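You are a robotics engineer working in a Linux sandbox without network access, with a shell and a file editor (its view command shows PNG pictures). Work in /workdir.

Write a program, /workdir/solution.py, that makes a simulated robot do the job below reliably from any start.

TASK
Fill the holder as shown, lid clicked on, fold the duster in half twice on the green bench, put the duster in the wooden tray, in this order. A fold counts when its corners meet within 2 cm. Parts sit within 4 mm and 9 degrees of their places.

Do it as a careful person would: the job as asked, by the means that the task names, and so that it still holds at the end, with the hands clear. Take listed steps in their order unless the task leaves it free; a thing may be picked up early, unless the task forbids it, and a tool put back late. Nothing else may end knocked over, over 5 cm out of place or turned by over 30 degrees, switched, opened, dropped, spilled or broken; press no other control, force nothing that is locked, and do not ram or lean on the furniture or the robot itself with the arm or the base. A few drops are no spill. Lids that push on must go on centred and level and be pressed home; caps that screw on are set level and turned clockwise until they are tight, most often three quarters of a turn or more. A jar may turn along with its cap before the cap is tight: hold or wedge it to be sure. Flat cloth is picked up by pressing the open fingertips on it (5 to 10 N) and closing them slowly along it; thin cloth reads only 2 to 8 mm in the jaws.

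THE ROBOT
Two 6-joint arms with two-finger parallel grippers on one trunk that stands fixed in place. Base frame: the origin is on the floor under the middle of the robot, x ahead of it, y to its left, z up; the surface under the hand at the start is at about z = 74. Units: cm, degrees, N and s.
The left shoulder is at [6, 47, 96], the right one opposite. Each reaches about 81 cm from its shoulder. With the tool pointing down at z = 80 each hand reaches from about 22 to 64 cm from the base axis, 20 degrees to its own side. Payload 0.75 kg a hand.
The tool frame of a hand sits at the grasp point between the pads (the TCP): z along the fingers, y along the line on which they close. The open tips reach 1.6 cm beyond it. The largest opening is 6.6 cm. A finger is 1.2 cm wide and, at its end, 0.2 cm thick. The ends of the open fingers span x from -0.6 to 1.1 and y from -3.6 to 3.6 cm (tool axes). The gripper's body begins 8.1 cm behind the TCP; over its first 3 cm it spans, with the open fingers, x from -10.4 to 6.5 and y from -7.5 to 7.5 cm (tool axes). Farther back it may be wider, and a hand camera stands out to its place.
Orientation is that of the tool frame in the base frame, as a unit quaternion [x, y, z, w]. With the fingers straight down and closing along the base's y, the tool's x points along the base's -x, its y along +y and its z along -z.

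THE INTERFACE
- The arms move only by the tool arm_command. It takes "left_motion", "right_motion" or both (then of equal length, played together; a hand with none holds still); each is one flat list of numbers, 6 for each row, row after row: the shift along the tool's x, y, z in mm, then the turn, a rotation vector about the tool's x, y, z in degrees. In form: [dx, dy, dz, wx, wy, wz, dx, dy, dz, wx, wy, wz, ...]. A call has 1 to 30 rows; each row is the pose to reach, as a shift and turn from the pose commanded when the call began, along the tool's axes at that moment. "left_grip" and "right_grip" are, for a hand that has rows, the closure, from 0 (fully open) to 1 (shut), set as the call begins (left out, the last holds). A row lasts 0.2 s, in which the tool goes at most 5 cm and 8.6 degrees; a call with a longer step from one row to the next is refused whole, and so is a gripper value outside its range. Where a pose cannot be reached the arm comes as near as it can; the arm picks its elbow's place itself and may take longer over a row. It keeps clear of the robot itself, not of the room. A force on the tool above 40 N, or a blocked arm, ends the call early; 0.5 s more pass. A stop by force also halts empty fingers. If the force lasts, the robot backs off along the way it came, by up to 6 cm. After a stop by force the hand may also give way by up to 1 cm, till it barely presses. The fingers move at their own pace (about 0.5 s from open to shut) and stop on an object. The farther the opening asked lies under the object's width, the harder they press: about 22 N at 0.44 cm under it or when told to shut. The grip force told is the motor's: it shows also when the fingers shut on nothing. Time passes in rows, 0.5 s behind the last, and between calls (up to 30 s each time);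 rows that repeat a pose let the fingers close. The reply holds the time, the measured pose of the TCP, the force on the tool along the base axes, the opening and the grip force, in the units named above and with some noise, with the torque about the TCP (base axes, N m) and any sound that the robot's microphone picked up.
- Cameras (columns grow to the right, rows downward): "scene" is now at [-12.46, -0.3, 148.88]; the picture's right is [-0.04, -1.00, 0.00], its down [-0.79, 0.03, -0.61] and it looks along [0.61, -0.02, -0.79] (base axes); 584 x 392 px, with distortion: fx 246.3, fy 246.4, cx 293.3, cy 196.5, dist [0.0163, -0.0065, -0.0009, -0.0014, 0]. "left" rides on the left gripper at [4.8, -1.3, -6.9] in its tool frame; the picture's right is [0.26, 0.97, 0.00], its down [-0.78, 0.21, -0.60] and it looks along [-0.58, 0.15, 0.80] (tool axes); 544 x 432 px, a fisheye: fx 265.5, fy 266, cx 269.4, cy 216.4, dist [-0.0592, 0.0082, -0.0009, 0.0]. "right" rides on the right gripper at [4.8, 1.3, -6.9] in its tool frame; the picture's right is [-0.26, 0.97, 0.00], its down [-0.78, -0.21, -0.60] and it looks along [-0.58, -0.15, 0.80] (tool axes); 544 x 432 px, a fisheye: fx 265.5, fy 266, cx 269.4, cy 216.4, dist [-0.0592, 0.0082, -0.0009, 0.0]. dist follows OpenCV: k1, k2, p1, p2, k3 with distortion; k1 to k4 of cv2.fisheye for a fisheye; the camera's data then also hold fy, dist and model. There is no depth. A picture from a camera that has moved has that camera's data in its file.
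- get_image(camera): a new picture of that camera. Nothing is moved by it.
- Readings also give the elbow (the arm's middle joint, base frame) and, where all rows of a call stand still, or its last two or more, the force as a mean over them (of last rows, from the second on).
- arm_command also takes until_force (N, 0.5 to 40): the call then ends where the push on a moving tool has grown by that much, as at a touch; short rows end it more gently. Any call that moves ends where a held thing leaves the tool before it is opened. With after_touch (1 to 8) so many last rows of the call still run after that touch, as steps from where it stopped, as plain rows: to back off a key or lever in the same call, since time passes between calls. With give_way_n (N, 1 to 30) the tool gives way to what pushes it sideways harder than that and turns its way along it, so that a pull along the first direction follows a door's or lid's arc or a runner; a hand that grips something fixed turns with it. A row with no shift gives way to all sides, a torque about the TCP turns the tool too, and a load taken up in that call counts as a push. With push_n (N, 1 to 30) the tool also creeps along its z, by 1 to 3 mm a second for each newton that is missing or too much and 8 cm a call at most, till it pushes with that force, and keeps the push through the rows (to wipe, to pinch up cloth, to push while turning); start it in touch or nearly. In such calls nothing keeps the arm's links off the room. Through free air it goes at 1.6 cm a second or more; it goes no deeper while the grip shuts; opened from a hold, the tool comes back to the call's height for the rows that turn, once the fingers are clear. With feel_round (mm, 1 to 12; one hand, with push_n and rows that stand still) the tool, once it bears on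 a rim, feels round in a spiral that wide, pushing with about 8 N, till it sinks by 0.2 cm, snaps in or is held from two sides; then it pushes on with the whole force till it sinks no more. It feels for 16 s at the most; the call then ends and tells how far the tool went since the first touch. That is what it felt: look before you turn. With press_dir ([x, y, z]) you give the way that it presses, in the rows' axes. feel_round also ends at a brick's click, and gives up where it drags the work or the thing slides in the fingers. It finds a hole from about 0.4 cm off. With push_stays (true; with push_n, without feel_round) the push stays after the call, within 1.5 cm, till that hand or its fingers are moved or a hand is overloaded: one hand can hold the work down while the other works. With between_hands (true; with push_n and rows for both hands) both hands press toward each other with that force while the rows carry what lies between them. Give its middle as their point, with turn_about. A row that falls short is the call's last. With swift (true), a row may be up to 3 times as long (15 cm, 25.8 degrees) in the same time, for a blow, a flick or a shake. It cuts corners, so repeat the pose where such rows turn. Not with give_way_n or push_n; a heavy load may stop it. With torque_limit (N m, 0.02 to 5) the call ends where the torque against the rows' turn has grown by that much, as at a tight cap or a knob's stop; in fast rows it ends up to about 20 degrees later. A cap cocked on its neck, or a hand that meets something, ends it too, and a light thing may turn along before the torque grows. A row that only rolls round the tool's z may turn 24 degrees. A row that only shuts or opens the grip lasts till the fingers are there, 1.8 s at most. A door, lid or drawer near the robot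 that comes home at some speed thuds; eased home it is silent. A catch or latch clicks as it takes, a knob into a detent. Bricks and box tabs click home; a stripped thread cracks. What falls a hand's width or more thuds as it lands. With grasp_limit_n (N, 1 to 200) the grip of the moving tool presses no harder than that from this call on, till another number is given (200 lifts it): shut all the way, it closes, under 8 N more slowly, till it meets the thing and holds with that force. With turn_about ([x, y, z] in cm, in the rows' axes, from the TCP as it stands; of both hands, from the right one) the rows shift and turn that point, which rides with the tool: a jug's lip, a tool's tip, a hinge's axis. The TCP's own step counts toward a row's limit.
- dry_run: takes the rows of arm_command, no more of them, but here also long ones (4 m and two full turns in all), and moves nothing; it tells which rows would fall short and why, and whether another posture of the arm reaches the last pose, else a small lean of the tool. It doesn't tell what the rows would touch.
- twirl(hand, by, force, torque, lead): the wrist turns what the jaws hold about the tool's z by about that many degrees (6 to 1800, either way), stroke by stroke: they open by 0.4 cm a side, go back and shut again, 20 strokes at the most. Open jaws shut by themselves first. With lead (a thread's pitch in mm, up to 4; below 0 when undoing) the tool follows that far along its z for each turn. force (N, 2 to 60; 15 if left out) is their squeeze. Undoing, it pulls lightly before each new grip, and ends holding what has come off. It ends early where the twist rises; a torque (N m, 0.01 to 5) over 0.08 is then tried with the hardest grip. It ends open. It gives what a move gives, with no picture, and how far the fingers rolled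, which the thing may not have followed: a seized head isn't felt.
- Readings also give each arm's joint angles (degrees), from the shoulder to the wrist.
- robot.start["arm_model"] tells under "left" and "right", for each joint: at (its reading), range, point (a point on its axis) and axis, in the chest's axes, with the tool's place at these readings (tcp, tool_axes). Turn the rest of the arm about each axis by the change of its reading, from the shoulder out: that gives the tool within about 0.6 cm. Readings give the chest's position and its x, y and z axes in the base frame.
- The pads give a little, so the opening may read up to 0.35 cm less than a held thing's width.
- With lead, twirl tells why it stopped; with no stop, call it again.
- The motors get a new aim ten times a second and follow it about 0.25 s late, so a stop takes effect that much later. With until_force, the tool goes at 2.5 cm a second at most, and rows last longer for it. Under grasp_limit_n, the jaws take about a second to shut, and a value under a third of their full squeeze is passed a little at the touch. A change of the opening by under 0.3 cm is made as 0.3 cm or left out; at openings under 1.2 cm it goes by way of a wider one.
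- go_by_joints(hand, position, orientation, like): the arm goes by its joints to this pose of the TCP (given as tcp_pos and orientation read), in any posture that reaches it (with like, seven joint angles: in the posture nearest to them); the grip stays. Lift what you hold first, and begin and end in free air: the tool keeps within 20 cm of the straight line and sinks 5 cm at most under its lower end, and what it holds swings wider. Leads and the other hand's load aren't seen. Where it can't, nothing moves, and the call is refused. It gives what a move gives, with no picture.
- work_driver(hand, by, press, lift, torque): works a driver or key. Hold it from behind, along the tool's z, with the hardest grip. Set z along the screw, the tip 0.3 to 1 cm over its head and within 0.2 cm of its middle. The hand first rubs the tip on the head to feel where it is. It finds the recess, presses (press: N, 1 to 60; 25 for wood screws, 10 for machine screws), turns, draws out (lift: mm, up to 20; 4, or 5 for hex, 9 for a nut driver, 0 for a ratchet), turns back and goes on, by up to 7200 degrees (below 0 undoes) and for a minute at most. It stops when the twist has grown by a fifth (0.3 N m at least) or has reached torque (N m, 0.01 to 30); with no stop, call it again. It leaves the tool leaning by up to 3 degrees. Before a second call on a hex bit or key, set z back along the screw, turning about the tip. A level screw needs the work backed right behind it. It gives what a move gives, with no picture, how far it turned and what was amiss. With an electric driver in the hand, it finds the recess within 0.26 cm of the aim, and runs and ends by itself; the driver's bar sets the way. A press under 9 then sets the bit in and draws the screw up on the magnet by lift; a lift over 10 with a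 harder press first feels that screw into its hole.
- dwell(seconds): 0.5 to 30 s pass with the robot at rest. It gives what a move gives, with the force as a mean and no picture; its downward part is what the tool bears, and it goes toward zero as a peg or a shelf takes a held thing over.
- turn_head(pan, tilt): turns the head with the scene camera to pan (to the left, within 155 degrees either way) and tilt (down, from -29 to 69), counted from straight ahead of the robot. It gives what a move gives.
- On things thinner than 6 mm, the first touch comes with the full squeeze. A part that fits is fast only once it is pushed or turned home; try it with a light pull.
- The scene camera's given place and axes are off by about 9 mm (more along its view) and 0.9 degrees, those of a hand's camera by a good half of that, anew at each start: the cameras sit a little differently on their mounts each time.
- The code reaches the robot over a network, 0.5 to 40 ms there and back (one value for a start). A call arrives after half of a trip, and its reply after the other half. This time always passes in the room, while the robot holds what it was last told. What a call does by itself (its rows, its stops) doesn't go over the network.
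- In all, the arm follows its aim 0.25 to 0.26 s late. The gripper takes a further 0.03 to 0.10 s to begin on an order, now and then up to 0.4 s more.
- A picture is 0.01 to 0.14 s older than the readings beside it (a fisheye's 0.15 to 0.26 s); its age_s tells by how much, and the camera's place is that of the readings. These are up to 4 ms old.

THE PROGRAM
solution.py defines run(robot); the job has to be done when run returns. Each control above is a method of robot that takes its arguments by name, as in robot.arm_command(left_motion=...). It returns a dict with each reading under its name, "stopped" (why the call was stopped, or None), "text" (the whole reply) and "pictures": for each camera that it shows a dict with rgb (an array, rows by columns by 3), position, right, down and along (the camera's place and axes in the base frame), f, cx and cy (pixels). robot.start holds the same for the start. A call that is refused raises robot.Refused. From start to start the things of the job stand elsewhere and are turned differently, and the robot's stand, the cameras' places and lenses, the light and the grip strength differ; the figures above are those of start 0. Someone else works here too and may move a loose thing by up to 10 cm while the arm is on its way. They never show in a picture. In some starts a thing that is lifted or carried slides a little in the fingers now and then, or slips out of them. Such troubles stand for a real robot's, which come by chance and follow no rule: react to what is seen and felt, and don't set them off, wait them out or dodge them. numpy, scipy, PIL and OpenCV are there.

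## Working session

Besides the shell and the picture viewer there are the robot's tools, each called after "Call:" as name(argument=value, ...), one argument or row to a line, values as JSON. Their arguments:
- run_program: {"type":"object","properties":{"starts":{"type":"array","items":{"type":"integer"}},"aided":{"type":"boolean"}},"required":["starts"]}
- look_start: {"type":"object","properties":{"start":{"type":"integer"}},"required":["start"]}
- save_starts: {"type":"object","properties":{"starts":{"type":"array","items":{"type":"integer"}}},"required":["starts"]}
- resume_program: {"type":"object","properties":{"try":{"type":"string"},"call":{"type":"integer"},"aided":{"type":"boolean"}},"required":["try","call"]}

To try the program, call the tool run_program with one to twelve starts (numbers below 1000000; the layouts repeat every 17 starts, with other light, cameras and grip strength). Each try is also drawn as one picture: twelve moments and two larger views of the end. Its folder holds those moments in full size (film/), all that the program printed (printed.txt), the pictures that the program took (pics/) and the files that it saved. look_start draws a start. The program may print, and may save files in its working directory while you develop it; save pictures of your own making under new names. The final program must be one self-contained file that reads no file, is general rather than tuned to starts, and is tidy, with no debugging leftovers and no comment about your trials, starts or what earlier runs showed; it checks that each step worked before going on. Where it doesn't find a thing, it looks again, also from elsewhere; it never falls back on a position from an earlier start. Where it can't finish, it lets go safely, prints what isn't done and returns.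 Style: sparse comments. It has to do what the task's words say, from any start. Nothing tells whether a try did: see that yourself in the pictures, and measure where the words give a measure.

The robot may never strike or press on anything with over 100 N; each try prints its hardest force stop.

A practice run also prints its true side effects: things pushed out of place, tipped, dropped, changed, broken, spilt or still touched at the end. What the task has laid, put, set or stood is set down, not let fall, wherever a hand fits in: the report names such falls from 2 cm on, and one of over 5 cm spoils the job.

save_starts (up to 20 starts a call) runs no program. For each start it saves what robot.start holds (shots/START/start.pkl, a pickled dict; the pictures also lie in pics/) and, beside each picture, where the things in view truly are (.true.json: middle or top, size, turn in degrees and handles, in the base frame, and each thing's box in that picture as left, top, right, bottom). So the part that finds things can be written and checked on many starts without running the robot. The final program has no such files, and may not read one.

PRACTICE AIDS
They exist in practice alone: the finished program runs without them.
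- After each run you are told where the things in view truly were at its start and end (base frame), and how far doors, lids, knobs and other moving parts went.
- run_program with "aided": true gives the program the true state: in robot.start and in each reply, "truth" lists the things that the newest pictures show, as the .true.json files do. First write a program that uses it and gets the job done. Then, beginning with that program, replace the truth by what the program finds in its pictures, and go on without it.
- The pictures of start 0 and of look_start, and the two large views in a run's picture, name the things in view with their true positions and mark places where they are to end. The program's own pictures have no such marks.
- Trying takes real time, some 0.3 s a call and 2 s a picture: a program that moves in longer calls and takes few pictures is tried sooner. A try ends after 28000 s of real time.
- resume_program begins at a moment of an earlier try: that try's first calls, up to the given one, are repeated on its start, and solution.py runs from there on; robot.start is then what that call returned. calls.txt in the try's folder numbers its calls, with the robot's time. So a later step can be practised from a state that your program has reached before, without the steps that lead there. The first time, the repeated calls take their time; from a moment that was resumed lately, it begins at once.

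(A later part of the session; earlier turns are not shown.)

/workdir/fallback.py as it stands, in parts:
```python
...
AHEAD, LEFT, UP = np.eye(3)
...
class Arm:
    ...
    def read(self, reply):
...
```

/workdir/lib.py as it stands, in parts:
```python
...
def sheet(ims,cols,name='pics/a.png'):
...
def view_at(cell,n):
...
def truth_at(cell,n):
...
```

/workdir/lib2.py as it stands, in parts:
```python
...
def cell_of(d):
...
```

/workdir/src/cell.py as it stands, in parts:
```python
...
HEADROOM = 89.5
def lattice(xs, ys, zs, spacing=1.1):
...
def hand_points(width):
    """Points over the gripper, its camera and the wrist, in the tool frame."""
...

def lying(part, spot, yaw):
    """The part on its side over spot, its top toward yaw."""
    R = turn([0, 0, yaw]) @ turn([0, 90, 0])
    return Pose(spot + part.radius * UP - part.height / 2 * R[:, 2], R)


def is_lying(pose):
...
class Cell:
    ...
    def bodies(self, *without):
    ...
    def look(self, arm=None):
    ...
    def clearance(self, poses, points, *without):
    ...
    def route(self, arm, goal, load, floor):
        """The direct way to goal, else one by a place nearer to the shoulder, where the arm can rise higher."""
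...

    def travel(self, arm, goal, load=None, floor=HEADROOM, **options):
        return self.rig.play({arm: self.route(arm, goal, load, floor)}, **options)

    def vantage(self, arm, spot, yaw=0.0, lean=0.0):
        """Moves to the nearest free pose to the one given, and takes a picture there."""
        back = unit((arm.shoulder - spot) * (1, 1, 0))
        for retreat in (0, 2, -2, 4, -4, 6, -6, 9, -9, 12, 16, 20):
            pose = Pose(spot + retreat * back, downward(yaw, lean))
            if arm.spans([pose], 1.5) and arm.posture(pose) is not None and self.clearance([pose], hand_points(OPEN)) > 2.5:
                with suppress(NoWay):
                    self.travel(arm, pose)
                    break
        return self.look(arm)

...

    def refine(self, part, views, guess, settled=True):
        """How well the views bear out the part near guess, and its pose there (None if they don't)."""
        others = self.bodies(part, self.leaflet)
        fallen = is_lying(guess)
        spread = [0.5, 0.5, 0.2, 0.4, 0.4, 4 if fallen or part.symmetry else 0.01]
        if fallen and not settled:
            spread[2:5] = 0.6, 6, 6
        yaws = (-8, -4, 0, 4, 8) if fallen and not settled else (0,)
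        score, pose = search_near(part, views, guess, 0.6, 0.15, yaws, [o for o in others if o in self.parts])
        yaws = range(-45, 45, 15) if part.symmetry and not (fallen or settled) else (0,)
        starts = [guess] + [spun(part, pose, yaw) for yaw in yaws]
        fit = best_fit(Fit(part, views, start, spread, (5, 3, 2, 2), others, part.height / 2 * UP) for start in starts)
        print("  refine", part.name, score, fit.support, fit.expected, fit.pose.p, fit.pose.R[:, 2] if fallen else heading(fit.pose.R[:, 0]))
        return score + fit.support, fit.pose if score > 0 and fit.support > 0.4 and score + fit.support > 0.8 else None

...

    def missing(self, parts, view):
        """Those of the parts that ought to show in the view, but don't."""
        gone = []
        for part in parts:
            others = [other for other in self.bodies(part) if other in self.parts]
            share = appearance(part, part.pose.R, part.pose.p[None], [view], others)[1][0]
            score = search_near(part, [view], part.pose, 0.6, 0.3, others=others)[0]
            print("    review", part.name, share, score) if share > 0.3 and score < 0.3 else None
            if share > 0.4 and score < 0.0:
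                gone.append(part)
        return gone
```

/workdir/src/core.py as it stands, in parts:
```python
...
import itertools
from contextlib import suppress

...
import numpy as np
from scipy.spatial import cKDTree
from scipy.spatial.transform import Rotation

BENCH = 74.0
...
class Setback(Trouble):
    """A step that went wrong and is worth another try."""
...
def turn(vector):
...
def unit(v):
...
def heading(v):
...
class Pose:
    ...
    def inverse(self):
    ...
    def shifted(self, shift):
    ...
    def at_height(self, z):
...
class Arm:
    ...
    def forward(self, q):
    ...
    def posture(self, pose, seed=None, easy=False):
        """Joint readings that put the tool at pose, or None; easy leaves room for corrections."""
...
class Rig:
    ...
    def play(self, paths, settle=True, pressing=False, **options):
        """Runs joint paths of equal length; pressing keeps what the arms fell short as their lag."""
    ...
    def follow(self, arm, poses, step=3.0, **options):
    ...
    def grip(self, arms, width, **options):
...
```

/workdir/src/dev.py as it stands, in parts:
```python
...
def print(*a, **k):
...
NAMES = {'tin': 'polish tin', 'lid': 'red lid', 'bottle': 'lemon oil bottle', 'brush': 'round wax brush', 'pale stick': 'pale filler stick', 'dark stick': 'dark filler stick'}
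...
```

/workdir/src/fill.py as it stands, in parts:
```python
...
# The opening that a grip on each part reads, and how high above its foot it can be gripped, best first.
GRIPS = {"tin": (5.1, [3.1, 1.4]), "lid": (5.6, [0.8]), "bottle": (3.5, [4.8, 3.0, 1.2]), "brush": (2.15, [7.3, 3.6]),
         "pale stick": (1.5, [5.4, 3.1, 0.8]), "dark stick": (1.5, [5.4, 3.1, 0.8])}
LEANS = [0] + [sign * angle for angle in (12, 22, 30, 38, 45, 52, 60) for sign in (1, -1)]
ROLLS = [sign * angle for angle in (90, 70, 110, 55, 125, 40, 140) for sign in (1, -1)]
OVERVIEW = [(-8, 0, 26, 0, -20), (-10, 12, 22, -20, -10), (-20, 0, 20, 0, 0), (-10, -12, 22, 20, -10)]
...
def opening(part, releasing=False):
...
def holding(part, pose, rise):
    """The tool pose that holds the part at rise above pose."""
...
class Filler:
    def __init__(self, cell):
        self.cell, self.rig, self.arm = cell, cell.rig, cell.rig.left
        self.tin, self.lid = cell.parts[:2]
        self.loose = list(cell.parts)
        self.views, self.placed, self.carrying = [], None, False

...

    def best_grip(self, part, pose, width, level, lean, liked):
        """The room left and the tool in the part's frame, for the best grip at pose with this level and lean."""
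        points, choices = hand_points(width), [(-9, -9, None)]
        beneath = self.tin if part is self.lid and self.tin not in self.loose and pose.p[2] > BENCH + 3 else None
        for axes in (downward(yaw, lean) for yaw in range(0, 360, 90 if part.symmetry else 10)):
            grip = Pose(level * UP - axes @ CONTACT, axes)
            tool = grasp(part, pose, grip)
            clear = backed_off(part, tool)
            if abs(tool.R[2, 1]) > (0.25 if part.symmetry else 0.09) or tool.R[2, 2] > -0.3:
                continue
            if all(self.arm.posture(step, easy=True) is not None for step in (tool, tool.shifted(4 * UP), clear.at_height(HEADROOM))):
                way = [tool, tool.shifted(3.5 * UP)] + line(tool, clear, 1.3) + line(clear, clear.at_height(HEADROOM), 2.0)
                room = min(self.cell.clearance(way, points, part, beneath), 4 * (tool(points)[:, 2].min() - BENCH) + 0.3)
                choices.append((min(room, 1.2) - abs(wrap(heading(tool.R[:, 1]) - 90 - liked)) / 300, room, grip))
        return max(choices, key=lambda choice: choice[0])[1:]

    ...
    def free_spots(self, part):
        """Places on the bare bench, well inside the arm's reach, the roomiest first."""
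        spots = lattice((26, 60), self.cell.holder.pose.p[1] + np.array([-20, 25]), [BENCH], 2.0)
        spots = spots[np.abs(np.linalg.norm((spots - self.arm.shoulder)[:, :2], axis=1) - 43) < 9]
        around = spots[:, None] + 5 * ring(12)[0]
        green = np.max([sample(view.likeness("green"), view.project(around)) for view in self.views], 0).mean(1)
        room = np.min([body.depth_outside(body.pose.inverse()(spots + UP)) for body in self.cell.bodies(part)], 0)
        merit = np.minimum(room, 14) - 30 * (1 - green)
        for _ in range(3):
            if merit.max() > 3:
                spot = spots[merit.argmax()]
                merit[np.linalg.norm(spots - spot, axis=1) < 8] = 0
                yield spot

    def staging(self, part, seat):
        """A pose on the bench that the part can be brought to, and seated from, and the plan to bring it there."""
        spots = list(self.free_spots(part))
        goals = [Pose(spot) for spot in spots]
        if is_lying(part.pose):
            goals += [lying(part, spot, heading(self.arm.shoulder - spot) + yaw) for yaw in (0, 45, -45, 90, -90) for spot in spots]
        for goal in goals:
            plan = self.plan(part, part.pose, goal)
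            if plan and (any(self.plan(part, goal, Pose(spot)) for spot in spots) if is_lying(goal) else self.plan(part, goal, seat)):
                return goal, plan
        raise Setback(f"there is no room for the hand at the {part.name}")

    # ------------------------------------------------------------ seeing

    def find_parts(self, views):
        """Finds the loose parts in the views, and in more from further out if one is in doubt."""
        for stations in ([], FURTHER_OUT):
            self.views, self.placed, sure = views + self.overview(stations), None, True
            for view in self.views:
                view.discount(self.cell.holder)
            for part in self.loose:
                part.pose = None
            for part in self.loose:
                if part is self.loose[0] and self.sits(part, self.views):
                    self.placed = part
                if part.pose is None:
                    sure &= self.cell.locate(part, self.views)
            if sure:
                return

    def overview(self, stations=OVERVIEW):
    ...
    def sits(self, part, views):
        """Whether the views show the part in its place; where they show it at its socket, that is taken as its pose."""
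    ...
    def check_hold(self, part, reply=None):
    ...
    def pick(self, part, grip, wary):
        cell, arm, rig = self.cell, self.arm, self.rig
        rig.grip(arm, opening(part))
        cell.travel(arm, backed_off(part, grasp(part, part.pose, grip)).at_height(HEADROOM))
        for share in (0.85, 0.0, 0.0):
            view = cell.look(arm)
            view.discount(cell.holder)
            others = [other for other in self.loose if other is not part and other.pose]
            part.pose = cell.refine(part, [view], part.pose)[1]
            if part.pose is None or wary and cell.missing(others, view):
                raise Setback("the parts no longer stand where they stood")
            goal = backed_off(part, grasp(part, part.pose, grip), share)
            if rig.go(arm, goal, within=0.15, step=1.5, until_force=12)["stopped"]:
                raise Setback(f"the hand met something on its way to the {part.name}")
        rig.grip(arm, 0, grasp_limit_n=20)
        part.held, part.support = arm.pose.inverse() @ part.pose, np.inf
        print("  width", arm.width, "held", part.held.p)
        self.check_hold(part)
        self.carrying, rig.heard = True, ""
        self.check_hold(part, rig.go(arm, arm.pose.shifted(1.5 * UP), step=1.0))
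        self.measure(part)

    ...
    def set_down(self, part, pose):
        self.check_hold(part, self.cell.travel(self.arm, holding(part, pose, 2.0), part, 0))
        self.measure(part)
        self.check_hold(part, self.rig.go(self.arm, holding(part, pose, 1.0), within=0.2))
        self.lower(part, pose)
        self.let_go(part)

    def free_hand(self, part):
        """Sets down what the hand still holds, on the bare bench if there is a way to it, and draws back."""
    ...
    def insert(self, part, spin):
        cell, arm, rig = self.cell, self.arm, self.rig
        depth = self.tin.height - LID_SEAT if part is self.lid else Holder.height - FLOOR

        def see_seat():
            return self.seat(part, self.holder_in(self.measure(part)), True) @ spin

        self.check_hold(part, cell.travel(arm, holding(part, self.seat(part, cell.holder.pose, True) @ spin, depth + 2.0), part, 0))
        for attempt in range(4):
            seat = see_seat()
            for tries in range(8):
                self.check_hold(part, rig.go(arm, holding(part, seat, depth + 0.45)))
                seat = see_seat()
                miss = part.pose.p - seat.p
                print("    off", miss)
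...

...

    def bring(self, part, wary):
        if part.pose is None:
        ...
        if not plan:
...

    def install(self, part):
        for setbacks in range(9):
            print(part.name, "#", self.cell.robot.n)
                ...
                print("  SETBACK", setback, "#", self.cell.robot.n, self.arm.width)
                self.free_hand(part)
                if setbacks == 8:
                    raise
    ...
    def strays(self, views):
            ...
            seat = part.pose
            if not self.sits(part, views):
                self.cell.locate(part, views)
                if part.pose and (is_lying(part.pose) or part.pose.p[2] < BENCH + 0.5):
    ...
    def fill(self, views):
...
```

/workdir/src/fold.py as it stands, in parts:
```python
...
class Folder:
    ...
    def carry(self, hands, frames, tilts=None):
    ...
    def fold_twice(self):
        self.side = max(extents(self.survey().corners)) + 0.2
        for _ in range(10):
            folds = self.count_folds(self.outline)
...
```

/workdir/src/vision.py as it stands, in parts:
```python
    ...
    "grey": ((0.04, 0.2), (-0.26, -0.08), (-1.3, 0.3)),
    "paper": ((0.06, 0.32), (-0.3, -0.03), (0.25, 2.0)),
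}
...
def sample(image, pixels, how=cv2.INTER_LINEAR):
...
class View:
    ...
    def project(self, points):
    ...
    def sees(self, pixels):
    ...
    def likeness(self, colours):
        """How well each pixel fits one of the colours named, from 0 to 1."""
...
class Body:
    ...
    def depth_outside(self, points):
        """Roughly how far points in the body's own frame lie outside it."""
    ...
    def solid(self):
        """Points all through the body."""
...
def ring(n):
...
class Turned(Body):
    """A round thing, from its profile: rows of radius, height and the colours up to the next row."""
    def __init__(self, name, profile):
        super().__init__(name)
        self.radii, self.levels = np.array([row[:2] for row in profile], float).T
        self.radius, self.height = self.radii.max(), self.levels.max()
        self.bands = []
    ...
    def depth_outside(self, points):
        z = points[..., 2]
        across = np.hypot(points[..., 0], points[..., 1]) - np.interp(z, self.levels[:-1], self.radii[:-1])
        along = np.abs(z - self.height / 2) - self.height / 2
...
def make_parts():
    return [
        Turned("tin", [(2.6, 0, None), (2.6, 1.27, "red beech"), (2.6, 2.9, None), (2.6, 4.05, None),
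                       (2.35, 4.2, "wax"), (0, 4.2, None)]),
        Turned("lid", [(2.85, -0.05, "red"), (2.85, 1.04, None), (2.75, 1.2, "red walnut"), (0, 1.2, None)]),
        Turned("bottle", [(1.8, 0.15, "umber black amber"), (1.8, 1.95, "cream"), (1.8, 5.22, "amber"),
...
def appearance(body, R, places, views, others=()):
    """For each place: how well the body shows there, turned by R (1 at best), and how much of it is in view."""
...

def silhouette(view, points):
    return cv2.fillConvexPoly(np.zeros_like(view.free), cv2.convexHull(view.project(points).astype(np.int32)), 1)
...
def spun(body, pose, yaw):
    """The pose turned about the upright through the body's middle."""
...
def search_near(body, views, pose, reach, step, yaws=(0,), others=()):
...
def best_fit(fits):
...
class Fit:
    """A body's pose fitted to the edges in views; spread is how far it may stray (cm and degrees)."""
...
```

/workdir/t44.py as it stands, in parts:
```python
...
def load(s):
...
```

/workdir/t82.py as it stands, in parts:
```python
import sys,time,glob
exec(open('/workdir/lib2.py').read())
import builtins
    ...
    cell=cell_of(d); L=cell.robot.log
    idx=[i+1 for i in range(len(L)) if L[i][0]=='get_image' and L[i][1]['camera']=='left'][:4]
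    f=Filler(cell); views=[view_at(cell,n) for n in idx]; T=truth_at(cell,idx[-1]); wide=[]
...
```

```bash
cd /workdir; cat > t83.py <<'E'
import sys
exec(open('/workdir/lib2.py').read())
o=[]
for d,name,ns in eval(sys.argv[1]):
    cell=cell_of('runs/'+d); L=cell.robot.log
    for n in [n for n in range(ns[0],ns[1]+1) if L[n-1][0]=='get_image'][:6]:
        v=view_at(cell,n); c3=np.array(truth_at(cell,n)[NAMES[name]]['centre']); c=v.project(c3)
        im=cv2.getRectSubPix(v.lens['rgb'],(90,90),(float(c[0]),float(c[1]))); im=cv2.resize(im,None,fx=3,fy=3,interpolation=2)
        cv2.putText(im,f'{d[4:]} {n}',(3,14),0,.5,(0,255,255),1); o.append(im)
        print(d,n,sample(v.tones,v.project(c3[None]+UP*(2 if name=='tin' else .2))))
sheet(o,6)
E
python t83.py "[('127_start0','tin',(30,43)),('127_start0','tin',(64,78)),('127_start2','lid',(82,96)),('127_start12','tin',(35,49))]"
```

```text
127_start0 32 [[ 0.63 -0.04 -0.14]]
127_start0 34 [[ 0.74 -0.08 -0.71]]
127_start0 36 [[ 0.63 -0.01 -0.08]]
127_start0 38 [[ 0.24  0.04 -1.15]]
127_start0 41 [[ 0.83 -0.07 -0.34]]
127_start0 43 [[ 0.87 -0.09 -0.42]]
127_start0 66 [[ 0.18 -0.16  0.62]]
127_start0 68 [[ 0.19 -0.15  0.61]]
127_start0 70 [[ 0.2  -0.04  0.11]]
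127_start0 72 [[ 0.19 -0.16  0.58]]
127_start0 74 [[ 0.19 -0.05  0.16]]
127_start0 76 [[ 0.17 -0.12  0.55]]
127_start2 84 [[ 0.88 -0.05 -0.51]]
127_start2 86 [[ 0.81 -0.05 -0.48]]
127_start2 88 [[ 0.58 -0.07 -0.16]]
127_start2 90 [[ 0.94 -0.1  -0.59]]
127_start2 93 [[ 0.84 -0.06 -0.65]]
127_start2 95 [[ 0.78 -0.07 -0.73]]
127_start12 37 [[0.28 0.43 0.44]]
127_start12 39 [[0.3  0.48 0.43]]
127_start12 41 [[0.27 0.31 0.48]]
127_start12 43 [[0.27 0.33 0.45]]
127_start12 46 [[0.31 0.52 0.29]]
```

View /workdir/pics/a.png

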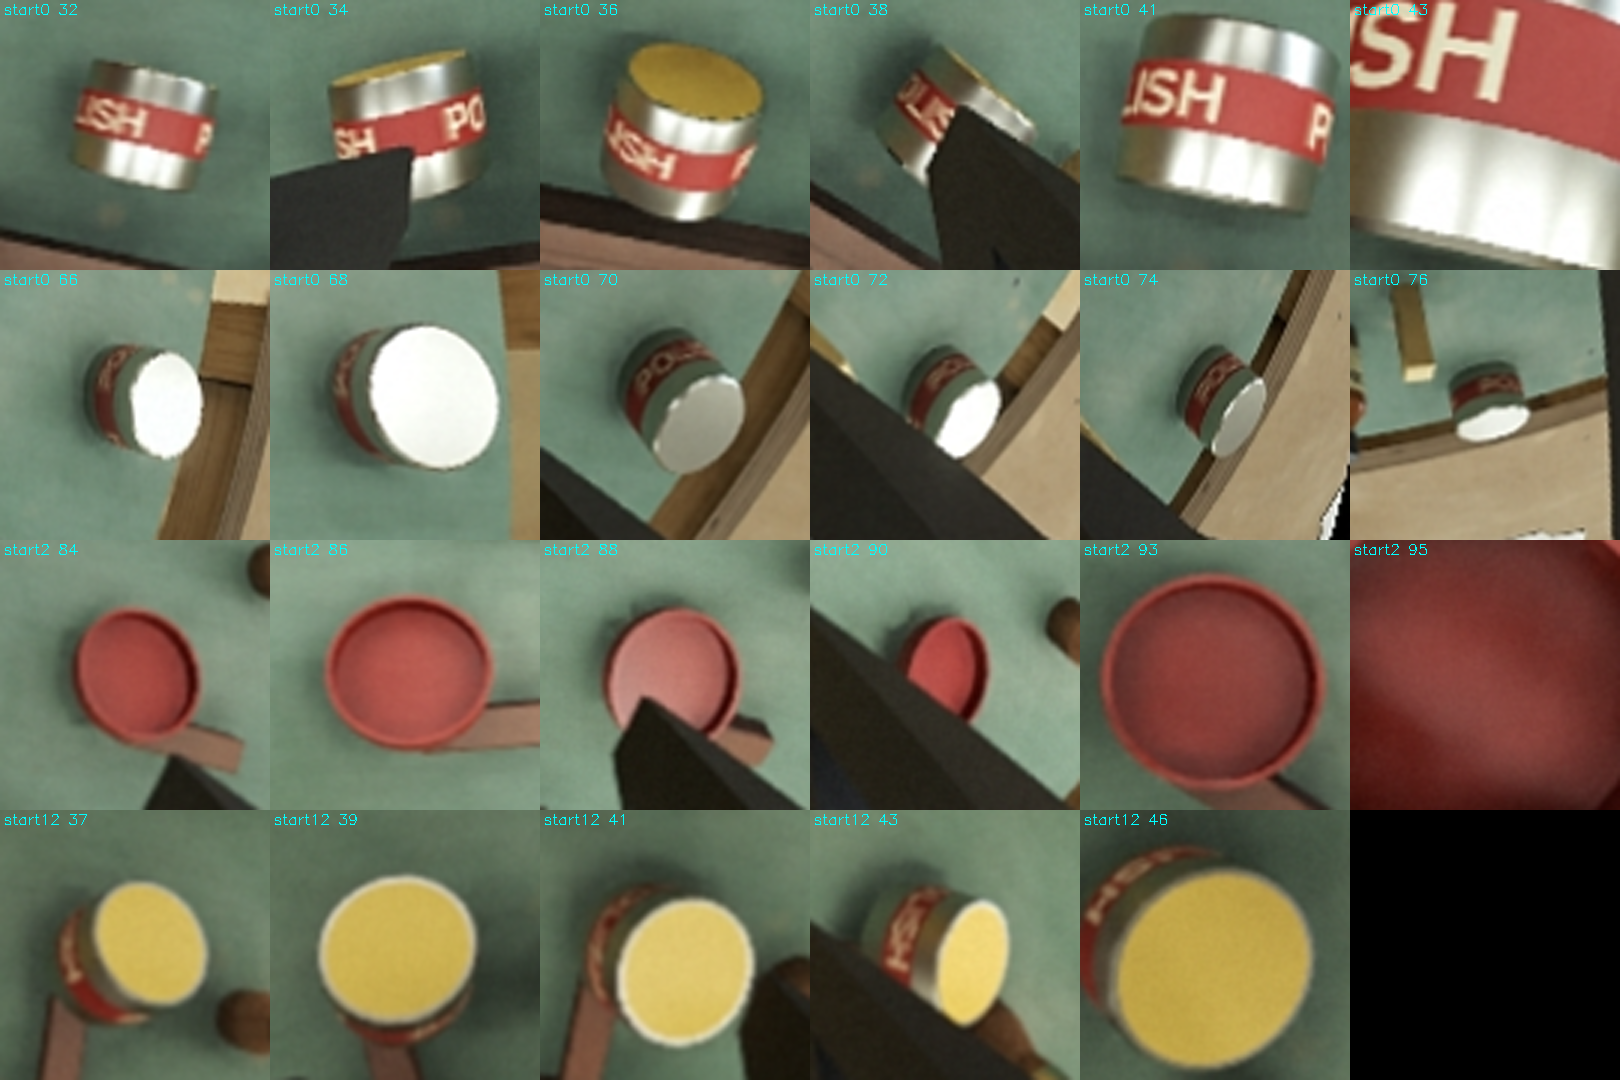

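```bash
cd /workdir; F() { cut -c1-150 runs/127_start$1/debug.txt | awk -v p="$2" '!/refine/ || ($0 ~ "refine "p && $4 > 0.55)' | grep -v "  off \|  plan " | sed -n '/DROP/,$p' ; }; F 3 brush | tail -32; F 13 bottle | head -5; F 9 "dark" | grep -v refine | tail -42 | cut -c1-110
```

```text
  refine brush 0.74 0.75 468 [30.01 38.66 75.39] [ 0.83 -0.56  0.  ]
brush # 87
  SETBACK there is no room for the hand at the brush # 87 6.6
  seated brush 0.11 -0.94 [-0.12  0.   -0.3 ] [1.9  0.96] #98 true [-15.7   3.9  -4.2] tilt 90
  refine brush 0.74 0.8 473 [30.01 38.72 75.32] [ 0.82 -0.57 -0.  ]
  refine brush 0.73 0.8 473 [30.01 38.72 75.33] [ 0.82 -0.57 -0.  ]
brush # 98
  SETBACK there is no room for the hand at the brush # 98 6.6
  seated brush 0.12 -0.87 [-0.03 -0.1  -0.1 ] [2.93 0.17] #109 true [-15.7   3.9  -4.2] tilt 90
  refine brush 0.75 0.74 471 [29.95 38.69 75.52] [ 0.83 -0.56 -0.01]
  refine brush 0.74 0.74 470 [29.94 38.69 75.55] [ 0.83 -0.56 -0.01]
brush # 109
  staging [56.86 64.07 75.4 ] [-0.51 -0.86  0.  ]
  refine brush 0.81 0.98 110 [30.   38.63 75.57] [ 0.82 -0.57 -0.01]
  refine brush 0.79 0.94 108 [30.03 38.59 75.5 ] [ 0.82 -0.57 -0.01]
  refine brush 0.72 0.91 106 [30.05 38.55 75.39] [ 0.82 -0.57 -0.  ]
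  width 2.16 held [-6.94  0.04  1.3 ]
    refit 0.92 0.97 99
  measure 0.92 held [-6.95 -0.03  1.33] [ 47.27 -32.39] #121 true [-15.8   4.   -2.6] tilt 90
  measure 0.97 held [-6.95 -0.03  1.33] [-28.76 -49.56] #123 true [ 3.6 27.4 -2.6] tilt 90
  SETBACK the brush has to be taken anew # 129 3.96
  seated brush 0.1 -0.88 [-0.07 -0.08 -0.18] [2.65 0.84] #140 true [ 4.1 27.2 -4.2] tilt 90
  refine brush 0.57 0.86 81 [57.15 63.73 75.84] [-0.49 -0.87 -0.05]
  refine brush 0.57 0.81 83 [57.69 63.35 75.75] [-0.55 -0.83 -0.04]
  refine brush 0.57 0.89 79 [56.8  63.96 75.86] [-0.46 -0.89 -0.06]
brush # 140
  staging [40.   49.47 74.  ] [0. 0. 1.]
  refine brush 0.64 0.8 131 [57.37 64.05 75.75] [-0.51 -0.86 -0.06]
  refine brush 0.06 0.66 128 [57.54 64.17 75.72] [-0.51 -0.86 -0.06]
  SETBACK the parts no longer stand where they stood # 147 3.96
TROUBLE the parts no longer stand where they stood
time 660.04
  DROP at [53.45 47.62 81.7 ]
  SETBACK the bottle is not held as it should be # 32 0.0
  seated bottle 0.28 -0.93 [-0.17  0.02 -0.56] [ 1.27 -1.45] #43 true [29.8 28.6 -2.9] tilt 90
  seated bottle 0.31 -0.95 [-0.1   0.06 -0.69] [ 0.83 -2.65] #51 true [29.8 28.6 -2.9] tilt 90
bottle # 51
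dark stick # 66
  width 1.52 held [ 0.27 -0.02  6.59]
    refit 1.0 1.0 46
  measure 1.00 held [ 0.23 -0.02  6.57] [-0.39  0.2 ] #82 true [-9.6 21.6  1.4] tilt 1
  DROP at [57.11 21.68 85.35]
  SETBACK the dark stick is not held as it should be # 85 0.0
  seated dark stick 0.18 -0.67 [-0.11 -0.12  0.  ] [ 0.12 -0.2 ] #96 true [0.  2.2 0.1] tilt 90
dark stick # 96
  staging [35.1  18.87 74.8 ] [-1.    0.04  0.  ]
  width 1.54 held [ 5.64 -0.07  1.7 ]
    refit 0.11 0.95 56
  measure 0.11 held [5.59 0.17 1.56] [ 0.84 57.29] #114 true [-0.3  2.3  1. ] tilt 90
  measure 1.00 held [5.59 0.17 1.56] [-57.25   2.18] #117 true [-24.8  -2.3  -0.1] tilt 90
   #119 "stopped in row 11 (left hand): touch 
  SETBACK the dark stick has to be taken anew # 121 2.22
  seated dark stick 0.13 -0.81 [ 0.08 -0.14 -0.01] [ 0.58 -1.53] #133 true [-25.1  -2.4  -2.3] tilt 90
dark stick # 133
  staging [30.   18.98 74.  ] [0. 0. 1.]
   #137 {'left hand out of reach, approached as far as the arm can': "row 8 (row 8: the arm would meet the rob
   #138 {'left hand out of reach, approached as far as the arm can': "row 1 (row 1: the arm would meet the rob
   #139 {'left hand out of reach, approached as far as the arm can': "row 1 (row 1: the arm would meet the rob
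   #140 {'left hand out of reach, approached as far as the arm can': "row 1 (row 1: the arm would meet the rob
   #141 {'left hand out of reach, approached as far as the arm can': "row 1 (row 1: the arm would meet the rob
  width 1.52 held [-4.26 -0.05  4.19]
    refit 0.38 1.0 34
  measure 0.38 held [-4.34 -0.07  4.16] [-57.23   2.65] #151 true [-25.   -2.5  -0.8] tilt 90
  measure 1.00 held [-4.34 -0.07  4.16] [ 0.01 -0.02] #154 true [-27.3  -2.5   2. ] tilt 1
   #156 "stopped in row 12 (left hand): touch 
  SETBACK the dark stick has to be taken anew # 158 2.2
  seated dark stick 0.13 -0.82 [ 0.22 -0.15 -0.01] [ 0.99 -1.29] #169 true [-27.   -2.8   0. ] tilt 0
dark stick # 169
  width 1.52 held [0.26 0.04 6.69]
    refit 0.64 1.0 45
  measure 0.64 held [0.16 0.02 6.67] [-0.28 -0.05] #182 true [-27.1  -2.7   1.5] tilt 1
  measure 0.98 held [0.16 0.02 6.67] [ 0.82 -2.93] #184 true [-0.2 -0.2  4. ] tilt 3
  measure 0.96 held [0.16 0.02 6.67] [ 0.2 -2.9] #186 true [-0.1 -0.3  2.5] tilt 3
  measure 0.91 held [0.16 0.02 6.67] [ 0.11 -2.81] #188 true [ 0.  -0.2  2.7] tilt 3
   #189 "stopped in row 14 (left hand): touch 
    refit 0.71 0.91 43
  measure 0.71 held [-0.05  0.05  6.59] [ 0.17 -5.67] #190 true [-0.1 -0.1  1. ] tilt 3
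  seated dark stick 0.96 0.16 [-0.07 -0.02  0.15] [-0.15  0.38] #193 true [-0.1  0.   1. ] tilt 0
time 432.84
```

```bash
cd /workdir; python - <<'E'
def sub(f,a,b):
    s=open(f).read(); assert s.count(a)==1,(f,a,s.count(a)); open(f,'w').write(s.replace(a,b))
v='src/vision.py'
sub(v,'''    "paper":''','''    "steel": ((0.08, 0.3), (-0.22, 0.02), (-0.8, 2.0)),
    "paper":''')
sub(v,'''Turned("tin", [(2.6, 0, None), (2.6, 1.27,''','''Turned("tin", [(0, 0, "steel"), (2.6, 0, None), (2.6, 1.27,''')
sub(v,'''Turned("lid", [(2.85, -0.05, "red"), (2.85, 1.04, None), (2.75, 1.2, "red walnut"), (0, 1.2, None)]),''','''Turned("lid", [(0, -0.05, "red walnut"), (2.85, -0.05, "red"), (2.85, 1.04, None), (2.75, 1.2, "red walnut"), (0, 1.2, None)]),''')
sub(v,'''        self.radii, self.levels = np.array([row[:2] for row in profile], float).T
''','''        self.radii, self.levels = np.array([row[:2] for row in profile if row[0]], float).T
''')
sub(v,'np.interp(z, self.levels[:-1], self.radii[:-1])','np.interp(z, self.levels, self.radii)')
sub(v,'''def silhouette(view, points):''','''def shows_rim(lid, views):
    """Whether a dark wall shows inside the lid's outline, as it does when it lies on its back."""
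    rises = []
    for view in views:
        pixels = view.project(lid.pose(ring(24)[0][:, None] * np.linspace(1.9, 2.8, 16)[:, None] + lid.height * UP))
        reds = sample(view.tones, pixels[view.sees(pixels).all(1)]) @ (1, 0, 1)
        rises += list((reds - np.minimum.accumulate(reds, 1)).max(1))
    print("  rim", np.median(rises or [0]), np.percentile(rises or [0], 70))
    return np.median(rises or [0]) > 0.2


def silhouette(view, points):''')
c='src/cell.py'
sub(c,'''def lying(part, spot, yaw):
    """The part on its side over spot, its top toward yaw."""
    R = turn([0, 0, yaw]) @ turn([0, 90, 0])
    return Pose(spot + part.radius * UP - part.height / 2 * R[:, 2], R)
''','''def lying(part, spot, yaw, tilt=90):
    """The part over spot, tipped with its top toward yaw."""
    R = turn([0, 0, yaw]) @ turn([0, tilt, 0])
    middle = part.radius * abs(R[2, 0]) + part.height / 2 * abs(R[2, 2])
    return Pose(spot + middle * UP - part.height / 2 * R[:, 2], R)
''')
sub(c,'''    def vantage(self''','''    def carry(self, arm, goal, load):
        """Takes the load to goal slowly and low, round the other things rather than over them."""
        points, last = np.r_[hand_points(arm.width), load.held(load.solid())], arm.posture(goal)
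        shares, ways = np.linspace(0, 1, 21), []
        for bulge in (0, 5, -5, 10, -10, 15, -15) if last is not None else ():
            aside = bulge * unit(np.cross(UP, goal.p - arm.pose.p))
            poses = [arm.forward(arm.q + (last - arm.q) * s + arm.offsets).shifted(np.sin(np.pi * s) * aside) for s in shares]
            heights = np.array([self.lowest(pose, points, load) for pose in poses])
            heights = maximum_filter1d(np.maximum(heights, np.r_[arm.pose.p[2], 0 * shares[2:], goal.p[2]]), 3)
            places = np.array([pose.p for pose in poses])
            astray = np.maximum(0, 28 - places[:, 0]) + np.maximum(0, places[:, 1] - self.holder.pose.p[1] - 24)
            ways.append(((heights + 3 * astray).mean() + 0.08 * abs(bulge), [pose.at_height(z) for pose, z in zip(poses, heights)]))
        for cost, way in sorted(ways, key=lambda pair: pair[0])[:3]:
            with suppress(NoWay):
                print("  carry", [round(c, 1) for c, _ in ways], (np.array([pose.p[2] for pose in way[::2]]) - arm.pose.p[2] + 1.5).round())
                return self.rig.follow(arm, way + [goal], step=1.6)
        return self.rig.play({arm: self.route(arm, goal, load, 0)})

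    def lowest(self, pose, points, load):
        """The least height at which the tool and its load are clear of everything."""
        z = pose.p[2] + BENCH + 1.5 - pose(points)[:, 2].min()
        while z < 105 and self.clearance([pose.at_height(z)], points, load) < 1.5:
            z += 1.0
        return z

    def vantage(self''')
sub(c,'''    def travel(self, arm, goal, load=None, floor=HEADROOM, **options):
        return self.rig.play({arm: self.route(arm, goal, load, floor)}, **options)
''','''    def travel(self, arm, goal, load=None, floor=HEADROOM, **options):
        return self.rig.play({arm: self.route(arm, goal, load, floor)}, **options)
''')
s=open(c).read()
a=s.index('    def refine('); b=s.index('    def missing(')
s=s[:a]+'''    def refine(self, part, views, guess, rough=False, tilt=0.4):
        """How well the views bear out the part near guess, and its pose there (None if they don't)."""
        others = self.bodies(part, self.leaflet)
        fallen = is_lying(guess)
        spread = [0.5, 0.5, 0.17 + tilt / 14, tilt, tilt, 4 if fallen or part.symmetry else 0.01]
        yaws = (-8, -4, 0, 4, 8) if fallen and rough else (0,)
        score, pose = search_near(part, views, guess, 0.6, 0.15, yaws, [o for o in others if o in self.parts])
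        yaws = range(-45, 45, 15) if part.symmetry and rough and not fallen else (0,)
        starts = [guess] + [spun(part, pose, yaw) for yaw in yaws]
        reaches = (8, 6, 5, 3, 2, 2) if tilt > 10 else (5, 3, 2, 2)
        fit = best_fit(Fit(part, views, start, spread, reaches, others, part.height / 2 * UP) for start in starts)
        print("  refine", part.name, score, fit.support, fit.expected, fit.pose.p, fit.pose.R[:, 2] if fallen or tilt > 1 else heading(fit.pose.R[:, 0]))
        borne_out = score > 0 and fit.support > 0.4 and score + fit.support > 0.8 or score > -0.2 and fit.support > 0.6 and not rough
        return (score + fit.support, fit.pose) if borne_out else (0, None)

    def sightings(self, part, views):
        """Merits and poses of what could be the part: standing, tipped on something, or fallen over."""
        holder = self.holder
        x, y, _ = holder.pose.p
        spots = lattice((max(20, x - 40), x + 20), (y - 38, y + 34), [BENCH], 0.7)
        spots[holder.depth_outside(holder.pose.inverse()(spots + UP)) < 0, 2] += holder.height
        others = self.bodies(holder, self.leaflet)
        for other in others:
            spots = spots[other.depth_outside(other.pose.inverse()(spots + 0.6 * UP)) > 0.6 * part.radius]
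        scores = appearance(part, np.eye(3), spots, views)[0]
        likeliest = Pose(spots[scores.argmax()])
        for _ in range(3):
            spot = spots[scores.argmax()]
            scores[np.linalg.norm(spots - spot, axis=1) < 4] = -1
            yield self.refine(part, views, Pose(spot), True)
        yield self.refine(part, views, likeliest.shifted(0.5 * UP), True, 15)
        bare = np.mean([sample(view.ground * view.free, view.project(spots + part.radius * UP)) for view in views], 0)
        guesses = []
        for yaw, tilt in [(yaw, 90) for yaw in range(0, 360, 12)] + [(0, 180)] * (part.name == "tin"):
            pose = lying(part, 0, yaw, tilt)
            feet = spots[bare < 0.5] + pose.p
            scores = appearance(part, pose.R, feet, views, others)[0]
            guesses.append((-scores.max(), Pose(feet[scores.argmax()], pose.R)))
        for _, guess in sorted(guesses, key=lambda pair: pair[0])[:3] if part.height > part.radius else ():
            yield self.refine(part, views, guess, True, 6)

    def locate(self, part, views):
        """Looks for the part on the bench and on the holder, and tells whether it is sure of it."""
        best, part.pose = 0, None
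        found = None
        for merit, pose in self.sightings(part, views):
            if merit > best:
                best, found = merit, pose
            if best > 1.4 or best > 1.25 and part.name != "lid":
                break
        part.pose = found
        if found and part.symmetry and is_lying(found) and part.last_seen is not None:
            # A stick's ends look alike; its foot is the one nearer to where it stood.
            part.pose = min(found, spun(part, found, 180), key=lambda pose: np.linalg.norm(pose.p - part.last_seen))
        if found and part.name == "lid" and shows_rim(part, views):
            part.pose = found @ lying(part, 0, 0, 180)
        if found:
            part.last_seen = part.pose.p
        return best > 1.1

'''+s[b:]
open(c,'w').write(s)
sub('src/core.py','from scipy.spatial import cKDTree\n','from scipy.ndimage import maximum_filter1d\nfrom scipy.spatial import cKDTree\n')
f='src/fill.py'
sub(f,'"lid": (5.6, [0.8])','"lid": (5.6, [0.8, 0.4])')
sub(f,'(90, 70, 110, 55, 125, 40, 140)','(90, 70, 110, 55, 125, 132, 40, 140)')
sub(f,'np.array([-20, 25])','np.array([-20, 23])')
sub(f,"self.check_hold(part, self.cell.travel(self.arm, holding(part, pose, 2.0), part, 0))","self.check_hold(part, self.cell.carry(self.arm, holding(part, pose, 2.0), part))")
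sub(f,"cell.travel(arm, holding(part, self.seat(part, cell.holder.pose, True) @ spin, depth + 2.0), part, 0))","cell.carry(arm, holding(part, self.seat(part, cell.holder.pose, True) @ spin, depth + 2.0), part))")
s=open(f).read()
a=s.index('    def staging('); b=s.index('    # ------------------------------------------------------------ seeing')
s=s[:a]+'''    def staging(self, part, seat=None):
        """A pose on the bench that the part can be brought to, and on to its seat from, and the plan to bring it there."""
        spots = list(self.free_spots(part))
        goals = [Pose(spot) for spot in spots]
        if is_lying(part.pose):
            # A lid on its back is stood on its edge, past the tipping point.
            tilt = 70 if part is self.lid else 90
            goals += [lying(part, spot, heading(self.arm.shoulder - spot) + yaw, tilt) for yaw in (0, 45, -45, 90, -90, 180) for spot in spots]
        for goal in goals:
            plan = self.plan(part, part.pose, goal)
            onward = [Pose(spot) for spot in spots] if is_lying(goal) else [seat]
            if plan and (not seat or part is self.lid and is_lying(goal) or any(self.plan(part, goal, pose) for pose in onward)):
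                return goal, plan

'''+s[b:]
a=s.index('    def bring('); b=s.index('    def install(')
s=s[:a]+'''    def rearrange(self, part, seat, wary):
        """Sets the part down where it can be taken better, or else clears away one that stands in the hand's way."""
        middle = part.pose(part.height / 2 * UP)
        near = [other for other in self.loose if other.pose and np.linalg.norm(other.pose.p - middle) < 15]
        for other in sorted(near, key=lambda other: (other is not part, np.linalg.norm(other.pose.p - middle))):
            staged = self.staging(other, seat if other is part else None)
            if staged:
                goal, (grip, spin) = staged
                print("  staging", other.name, goal.p, goal.R[:, 2])
                self.pick(other, grip, wary)
                return self.set_down(other, goal @ spin)

    def bring(self, part, wary):
        if part.pose is None:
            raise Setback(f"the {part.name} is not to be seen")
        seat = self.seat(part, self.cell.holder.pose, True)
        plan = None if is_lying(part.pose) else self.plan(part, part.pose, seat)
        if not plan:
            self.rearrange(part, seat, wary)
            raise Setback(f"the {part.name} is not placed so that the hand can take it")
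        self.pick(part, plan[0], wary)
        self.insert(part, plan[1])
        if not self.sits(part, [self.cell.look(self.arm)]):
            raise Setback(f"the {part.name} is not in its place")

'''+s[b:]
open(f,'w').write(s)
sub(f,"self.views, self.placed, self.carrying = [], None, False","self.views, self.placed, self.carrying, self.taken = [], None, False, self.tin")
sub(f,"""        rig.grip(arm, opening(part))
""","""        self.taken = part
        rig.grip(arm, opening(part))
""")
sub(f,"self.free_hand(part)","self.free_hand(self.taken)")
sub(f,"range(9)","range(10)"); sub(f,"setbacks == 8","setbacks == 9")
E
grep -n "travel(" src/fold.py src/fill.py | cut -c1-150
sed -i 's/f.overview=lambda s:\[\] if not s else sys.exit(.WIDE.)/f.overview=lambda s:[] if not s else builtins.print("WIDE") or sys.exit()/' t80.py
python t80.py runs/127_start0 32,34,36,38 tin; python t80.py runs/127_start0 66,68,70,72 tin;  python t80.py runs/127_start12 37,39,41,43 tin;  python t80.py runs/127_start2 84,86,88,90 lid
```

```text
src/fold.py:258:        self.cell.travel(self.left, tools[self.left], floor=84)
src/fold.py:259:        self.cell.travel(self.right, tools[self.right].shifted(-10 * LEFT), floor=84)
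src/fold.py:401:        cell.travel(arm, plan[0], floor=82)
src/fold.py:407:        cell.travel(arm, lookout, floor=82)
src/fill.py:188:        cell.travel(arm, backed_off(part, grasp(part, part.pose, grip)).at_height(HEADROOM))
src/fill.py:266:            self.cell.travel(arm, touch.shifted(3.0 * UP))
{'name': 'polish tin', 'centre': [45.3, 33.8, 76.6], 'size': [5.2, 5.2, 4.2], 'yaw': -90.0, 'tilt': 90, 'foot_top_z': [73.3, 79.9]}
  seated tin 0.36 -0.89 [-0.1  -0.03 -0.05] [-0.09  0.74] 
  refine tin 0.19 0.17 46 [21.78 22.11 73.97] -0.0
  refine tin 0.08 0.16 22 [62.29 65.09 73.99] -0.0
  refine tin 0.08 0.44 23 [75.39  9.72 74.07] -0.0
  refine tin 0.2 0.23 43 [21.54 21.9  73.68] [ 0.02 -0.04  1.  ]
  refine tin 0.66 0.76 202 [46.92 33.91 76.84] [-1.    0.03 -0.02]
12.686441659927368 [('tin', array([44.82, 33.97, 76.81]))]
{'name': 'polish tin', 'centre': [40.2, 56.2, 76.1], 'size': [5.2, 5.2, 4.2], 'yaw': -149.0, 'tilt': 180, 'foot_top_z': [74.0, 78.2]}
  seated tin 0.39 -0.64 [-0.12 -0.01 -1.23] [-2.19 -0.88] 
  refine tin 0.24 0.16 61 [21.89 22.81 73.99] 0.0
  refine tin 0.08 0.08 24 [61.26 64.41 74.  ] 0.0
  refine tin 0.09 0.28 15 [69.36 65.98 74.05] 0.0
  refine tin 0.23 0.18 57 [22.15 22.55 74.21] [-0.04  0.01  1.  ]
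  refine tin 0.77 0.81 356 [39.8  56.48 78.13] [ 0.02 -0.04 -1.  ]
11.06713318824768 [('tin', array([39.84, 56.4 , 76.03]))]
{'name': 'polish tin', 'centre': [37.6, 37.4, 76.9], 'size': [5.2, 5.2, 4.2], 'yaw': -113.0, 'tilt': 24, 'foot_top_z': [73.8, 80.0]}
  seated tin 0.39 -0.88 [-0.08  0.01  0.04] [-0.    0.56] 
  refine tin 0.68 0.45 273 [37.84 37.57 74.39] -0.0
  refine tin 0.08 0.0 27 [58.04 62.55 73.99] 0.0
  refine tin 0.07 0.24 24 [69.01 61.88 74.02] 0.0
  refine tin 0.7 0.63 307 [38.84 36.83 75.18] [-0.33  0.16  0.93]
1.5997676849365234 [('tin', array([38.15, 37.17, 77.14]))]
{'name': 'red lid', 'centre': [47.3, 39.3, 75.6], 'size': [5.7, 5.7, 1.2], 'yaw': 136.0, 'tilt': 158, 'foot_top_z': [73.5, 77.7]}
  seated lid 0.58 -0.82 [ 0.11  0.09 -0.91] [-0.5  -0.18] 
  refine lid 0.85 0.48 271 [47.43 39.67 74.1 ] -0.0
  refine lid 0.06 0.12 260 [27.03 33.72 73.97] -0.0
  refine lid 0.0 0.0 0 [ 20.18 -11.89  74.  ] 0.0
  refine lid 0.87 0.52 271 [47.56 39.47 74.78] [-0.24 -0.04  0.97]
  rim 0.13 0.23
13.574754476547241 [('lid', array([47.42, 39.45, 75.36]))]
```

```bash
cd /workdir; cat > t84.py <<'E'
import sys,time,glob
exec(open('/workdir/lib2.py').read())
import builtins
def DEV(*a): return ''
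print=lambda *a: None
def stat(lid,views):
    rises=[]
    for view in views:
        pixels = view.project(lid.pose(ring(24)[0][:, None] * np.arange(1.7, 2.95, 0.08)[:, None] + lid.height * UP))
        pixels=pixels[view.sees(pixels).all(1)]
        reds = sample(view.tones, pixels) @ (1, 0, 1)
        red=sample(view.likeness('red'),pixels)
        rises += list(((reds[:, 4:] - reds[:, :-4])*red[:,4:]).max(1))
    return np.percentile(rises,[50,70,85])
for d,ns in [('runs/127_start2',[84,86,88,90])]+[(d,None) for d in glob.glob('runs/126_start*')]+[('runs/127_start2','last')]:
    cell=cell_of(d); L=cell.robot.log
    idx=[i+1 for i in range(len(L)) if L[i][0]=='get_image' and L[i][1]['camera']=='left']
    if ns=='last':
        T=open(d+'/debug.txt').read(); import re
        for n in [int(x) for x in re.findall(r'\nlid # (\d+)',T)][2:6]:
            views=[view_at(cell,k) for k in idx if k<=n][-4:]; lid=cell.parts[1]; t=truth_at(cell,n)['red lid']
            lid.pose=cell.refine(lid,views,Pose(np.array(t['centre'])-.6*UP),True)[1]; builtins.print(n,t['tilt'],t['centre'],lid.pose and stat(lid,views))
        continue
    idx=ns or idx[:4]
    views=[view_at(cell,n) for n in idx]; lid=cell.parts[1]; t=truth_at(cell,idx[-1])['red lid']
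    for p in cell.parts: p.pose=None
    lid.pose=cell.refine(lid,views,Pose(np.r_[t['centre'][:2],74]),True)[1]
    builtins.print(d,t['tilt'],stat(lid,views))
E
python t84.py
```

```text
runs/127_start2 158 [0.08 0.24 0.37]
runs/126_start3 0 [-0.    0.    0.01]
runs/126_start4 0 [0.01 0.01 0.02]
runs/126_start8 0 [0.   0.   0.01]
runs/126_start13 0 [0.01 0.01 0.02]
runs/126_start0 0 [0.01 0.01 0.01]
runs/126_start9 0 [0.01 0.01 0.02]
runs/126_start2 0 [0.   0.01 0.01]
runs/126_start12 0 [0.   0.01 0.01]
90 158 [47.3, 39.3, 75.6] [0.13 0.3  0.4 ]
170 180 [39.8, 33.5, 74.6] [0.06 0.18 0.43]
253 180 [56.0, 50.6, 74.6] [0.08 0.42 0.47]
337 180 [35.8, 11.9, 74.6] [0.09 0.26 0.38]
```

```bash
cd /workdir; python - <<'E'
def sub(f,a,b):
    s=open(f).read(); assert s.count(a)==1,(f,a,s.count(a)); open(f,'w').write(s.replace(a,b))
v='src/vision.py'
s=open(v).read(); a=s.index('def shows_rim'); b=s.index('def silhouette')
s=s[:a]+'''def shows_rim(lid, views):
    """Whether a dark wall shows inside the lid's outline, as it does when it lies on its back."""
    rays, rises = lid.pose(ring(24)[0][:, None] * np.arange(1.7, 2.95, 0.08)[:, None] + lid.height * UP), [0.0]
    for view in views:
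        pixels = view.project(rays)
        pixels = pixels[view.sees(pixels).all(1)]
        reds = sample(view.tones, pixels) @ (1, 0, 1)
        rises += list(((reds[:, 4:] - reds[:, :-4]) * sample(view.likeness("red"), pixels[:, 4:])).max(1))
    print("  rim", np.percentile(rises, 85))
    return np.percentile(rises, 85) > 0.17


'''+s[b:]
open(v,'w').write(s)
c='src/cell.py'
s=open(c).read(); a=s.index('    def locate('); b=s.index('    def missing(')
s=s[:a]+'''    def locate(self, part, views):
        """Looks for the part on the bench and on the holder, and tells whether it is sure of it."""
        best, found, part.pose = 0, None, None
        for merit, pose in self.sightings(part, views):
            if merit > best:
                best, found = merit, pose
            if best > 1.25:
                break
        if found and part.symmetry and is_lying(found) and part.last_seen is not None:
            # A stick's ends look alike; its foot is the one nearer to where it stood.
            found = min(found, spun(part, found, 180), key=lambda pose: np.linalg.norm(pose.p - part.last_seen))
        if found:
            part.pose, part.last_seen = found, found.p
        return best > 1.1

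'''+s[b:]
open(c,'w').write(s)
sub('src/fill.py','''                    sure &= self.cell.locate(part, self.views)
''','''                    sure &= self.cell.locate(part, self.views)
                if part is self.lid and part.pose and shows_rim(part, self.views):
                    self.placed, part.pose = None, part.pose @ lying(part, 0, 0, 180)
''')
sub('src/fill.py','''            if not self.sits(part, views):
                self.cell.locate''','''            if not self.sits(part, views):
                self.cell.locate''')
E
cat > t85.py <<'E'
import sys,time
exec(open('/workdir/lib2.py').read())
import builtins
def DEV(*a): return ''
cell=cell_of('runs/127_start2'); f=Filler(cell); L=cell.robot.log
idx=[i+1 for i in range(len(L)) if L[i][0]=='get_image' and L[i][1]['camera']=='left']
f.tin.pose=f.seat(f.tin,cell.holder.pose); f.loose=cell.parts[1:]
P=print
for n in (90,170,253,337):
    print=lambda *a:None
    f.overview=lambda s:[]
    f.find_parts([view_at(cell,k) for k in idx if k<=n][-4:]); t=time.time()
    st=f.staging(f.lid,f.seat(f.lid,cell.holder.pose))
    P(n,f.lid.pose.p,f.lid.pose.R[:,2],time.time()-t)
    if st:
        goal,(g,spin)=st; P(' ',goal.p,goal.R[:,2],(f.lid.pose@g).p,(f.lid.pose@g).R[:,2],(goal@spin@g).R[:,2])
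E
python t85.py
```

```text
90 [47.52 39.7  75.43] [ 0.  0. -1.] 74.3327534198761
  [43.63 13.5  76.68] [0.62 0.71 0.34] [46.87 39.16 75.6 ] [ 0.63  0.53 -0.57] [ 0.54  0.62 -0.57]
170 [39.94 33.56 75.21] [-0. -0. -1.] 84.70354771614075
253 [56.18 50.72 75.13] [ 0.  0. -1.] 59.99152970314026
337 [35.97 11.95 75.2 ] [-0.  0. -1.] 84.67704057693481
```

```bash
cd /workdir; sed -i 's/^    def best_grip/    @cache\n    def best_grip/' src/fill.py; sed -i 's/^from contextlib import suppress/from contextlib import suppress\nfrom functools import cache/' src/core.py
cat > t86.py <<'E'
import sys,time
exec(open('/workdir/lib2.py').read())
cell=cell_of('runs/127_start2'); f=Filler(cell)
f.tin.pose=f.seat(f.tin,cell.holder.pose); f.loose=cell.parts[1:2]
for p in cell.parts[2:]: p.pose=None
lid=f.lid; lid.pose=lying(lid,np.array([40,33.5,74]),0,180)
for lean in (125,130,135,140,145,-125,-130,-135,-140,-145):
    print(lean,[round(f.best_grip(lid,lid.pose,6.6,lv,lean,40)[0],2) for lv in (.8,.6,.4,.25)],[[round(f.best_grip(lid,lying(lid,np.array([40,33.5,74]),yaw,tilt),6.6,.4,lean,40)[0],2) for yaw in (0,90,180)] for tilt in (70,76)])
E
python t86.py
```

```text
125 [-9, -9, np.float64(-8.67), np.float64(-8.07)] [[-9, np.float64(9.07), -9], [-9, np.float64(9.25), -9]]
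130 [np.float64(-4.99), np.float64(-4.19), np.float64(-3.39), np.float64(-2.79)] [[-9, np.float64(5.78), -9], [-9, np.float64(9.25), -9]]
135 [np.float64(-0.62), np.float64(0.18), np.float64(0.98), np.float64(1.58)] [[-9, np.float64(2.35), -9], [-9, np.float64(6.66), -9]]
140 [np.float64(-0.59), np.float64(0.21), np.float64(1.01), np.float64(1.61)] [[-9, np.float64(-1.01), -9], [-9, np.float64(3.22), -9]]
145 [np.float64(-0.53), np.float64(0.27), np.float64(1.07), np.float64(1.67)] [[-9, -9, -9], [-9, np.float64(-0.15), -9]]
-125 [np.float64(-0.59), np.float64(0.21), np.float64(1.01), np.float64(1.61)] [[np.float64(-3.1), np.float64(-0.61), -9], [np.float64(-1.65), np.float64(5.93), -9]]
-130 [np.float64(-0.6), np.float64(0.2), np.float64(1.0), np.float64(1.6)] [[np.float64(-5.79), np.float64(-5.79), -9], [np.float64(-3.05), np.float64(0.63), -9]]
-135 [np.float64(-0.59), np.float64(0.21), np.float64(1.01), np.float64(1.61)] [[-9, -9, -9], [np.float64(-4.58), np.float64(-4.58), -9]]
-140 [np.float64(-0.56), np.float64(0.24), np.float64(1.04), np.float64(1.64)] [[-9, -9, -9], [-9, -9, -9]]
-145 [np.float64(-0.51), np.float64(0.29), np.float64(1.09), np.float64(1.69)] [[-9, -9, -9], [-9, -9, -9]]
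```

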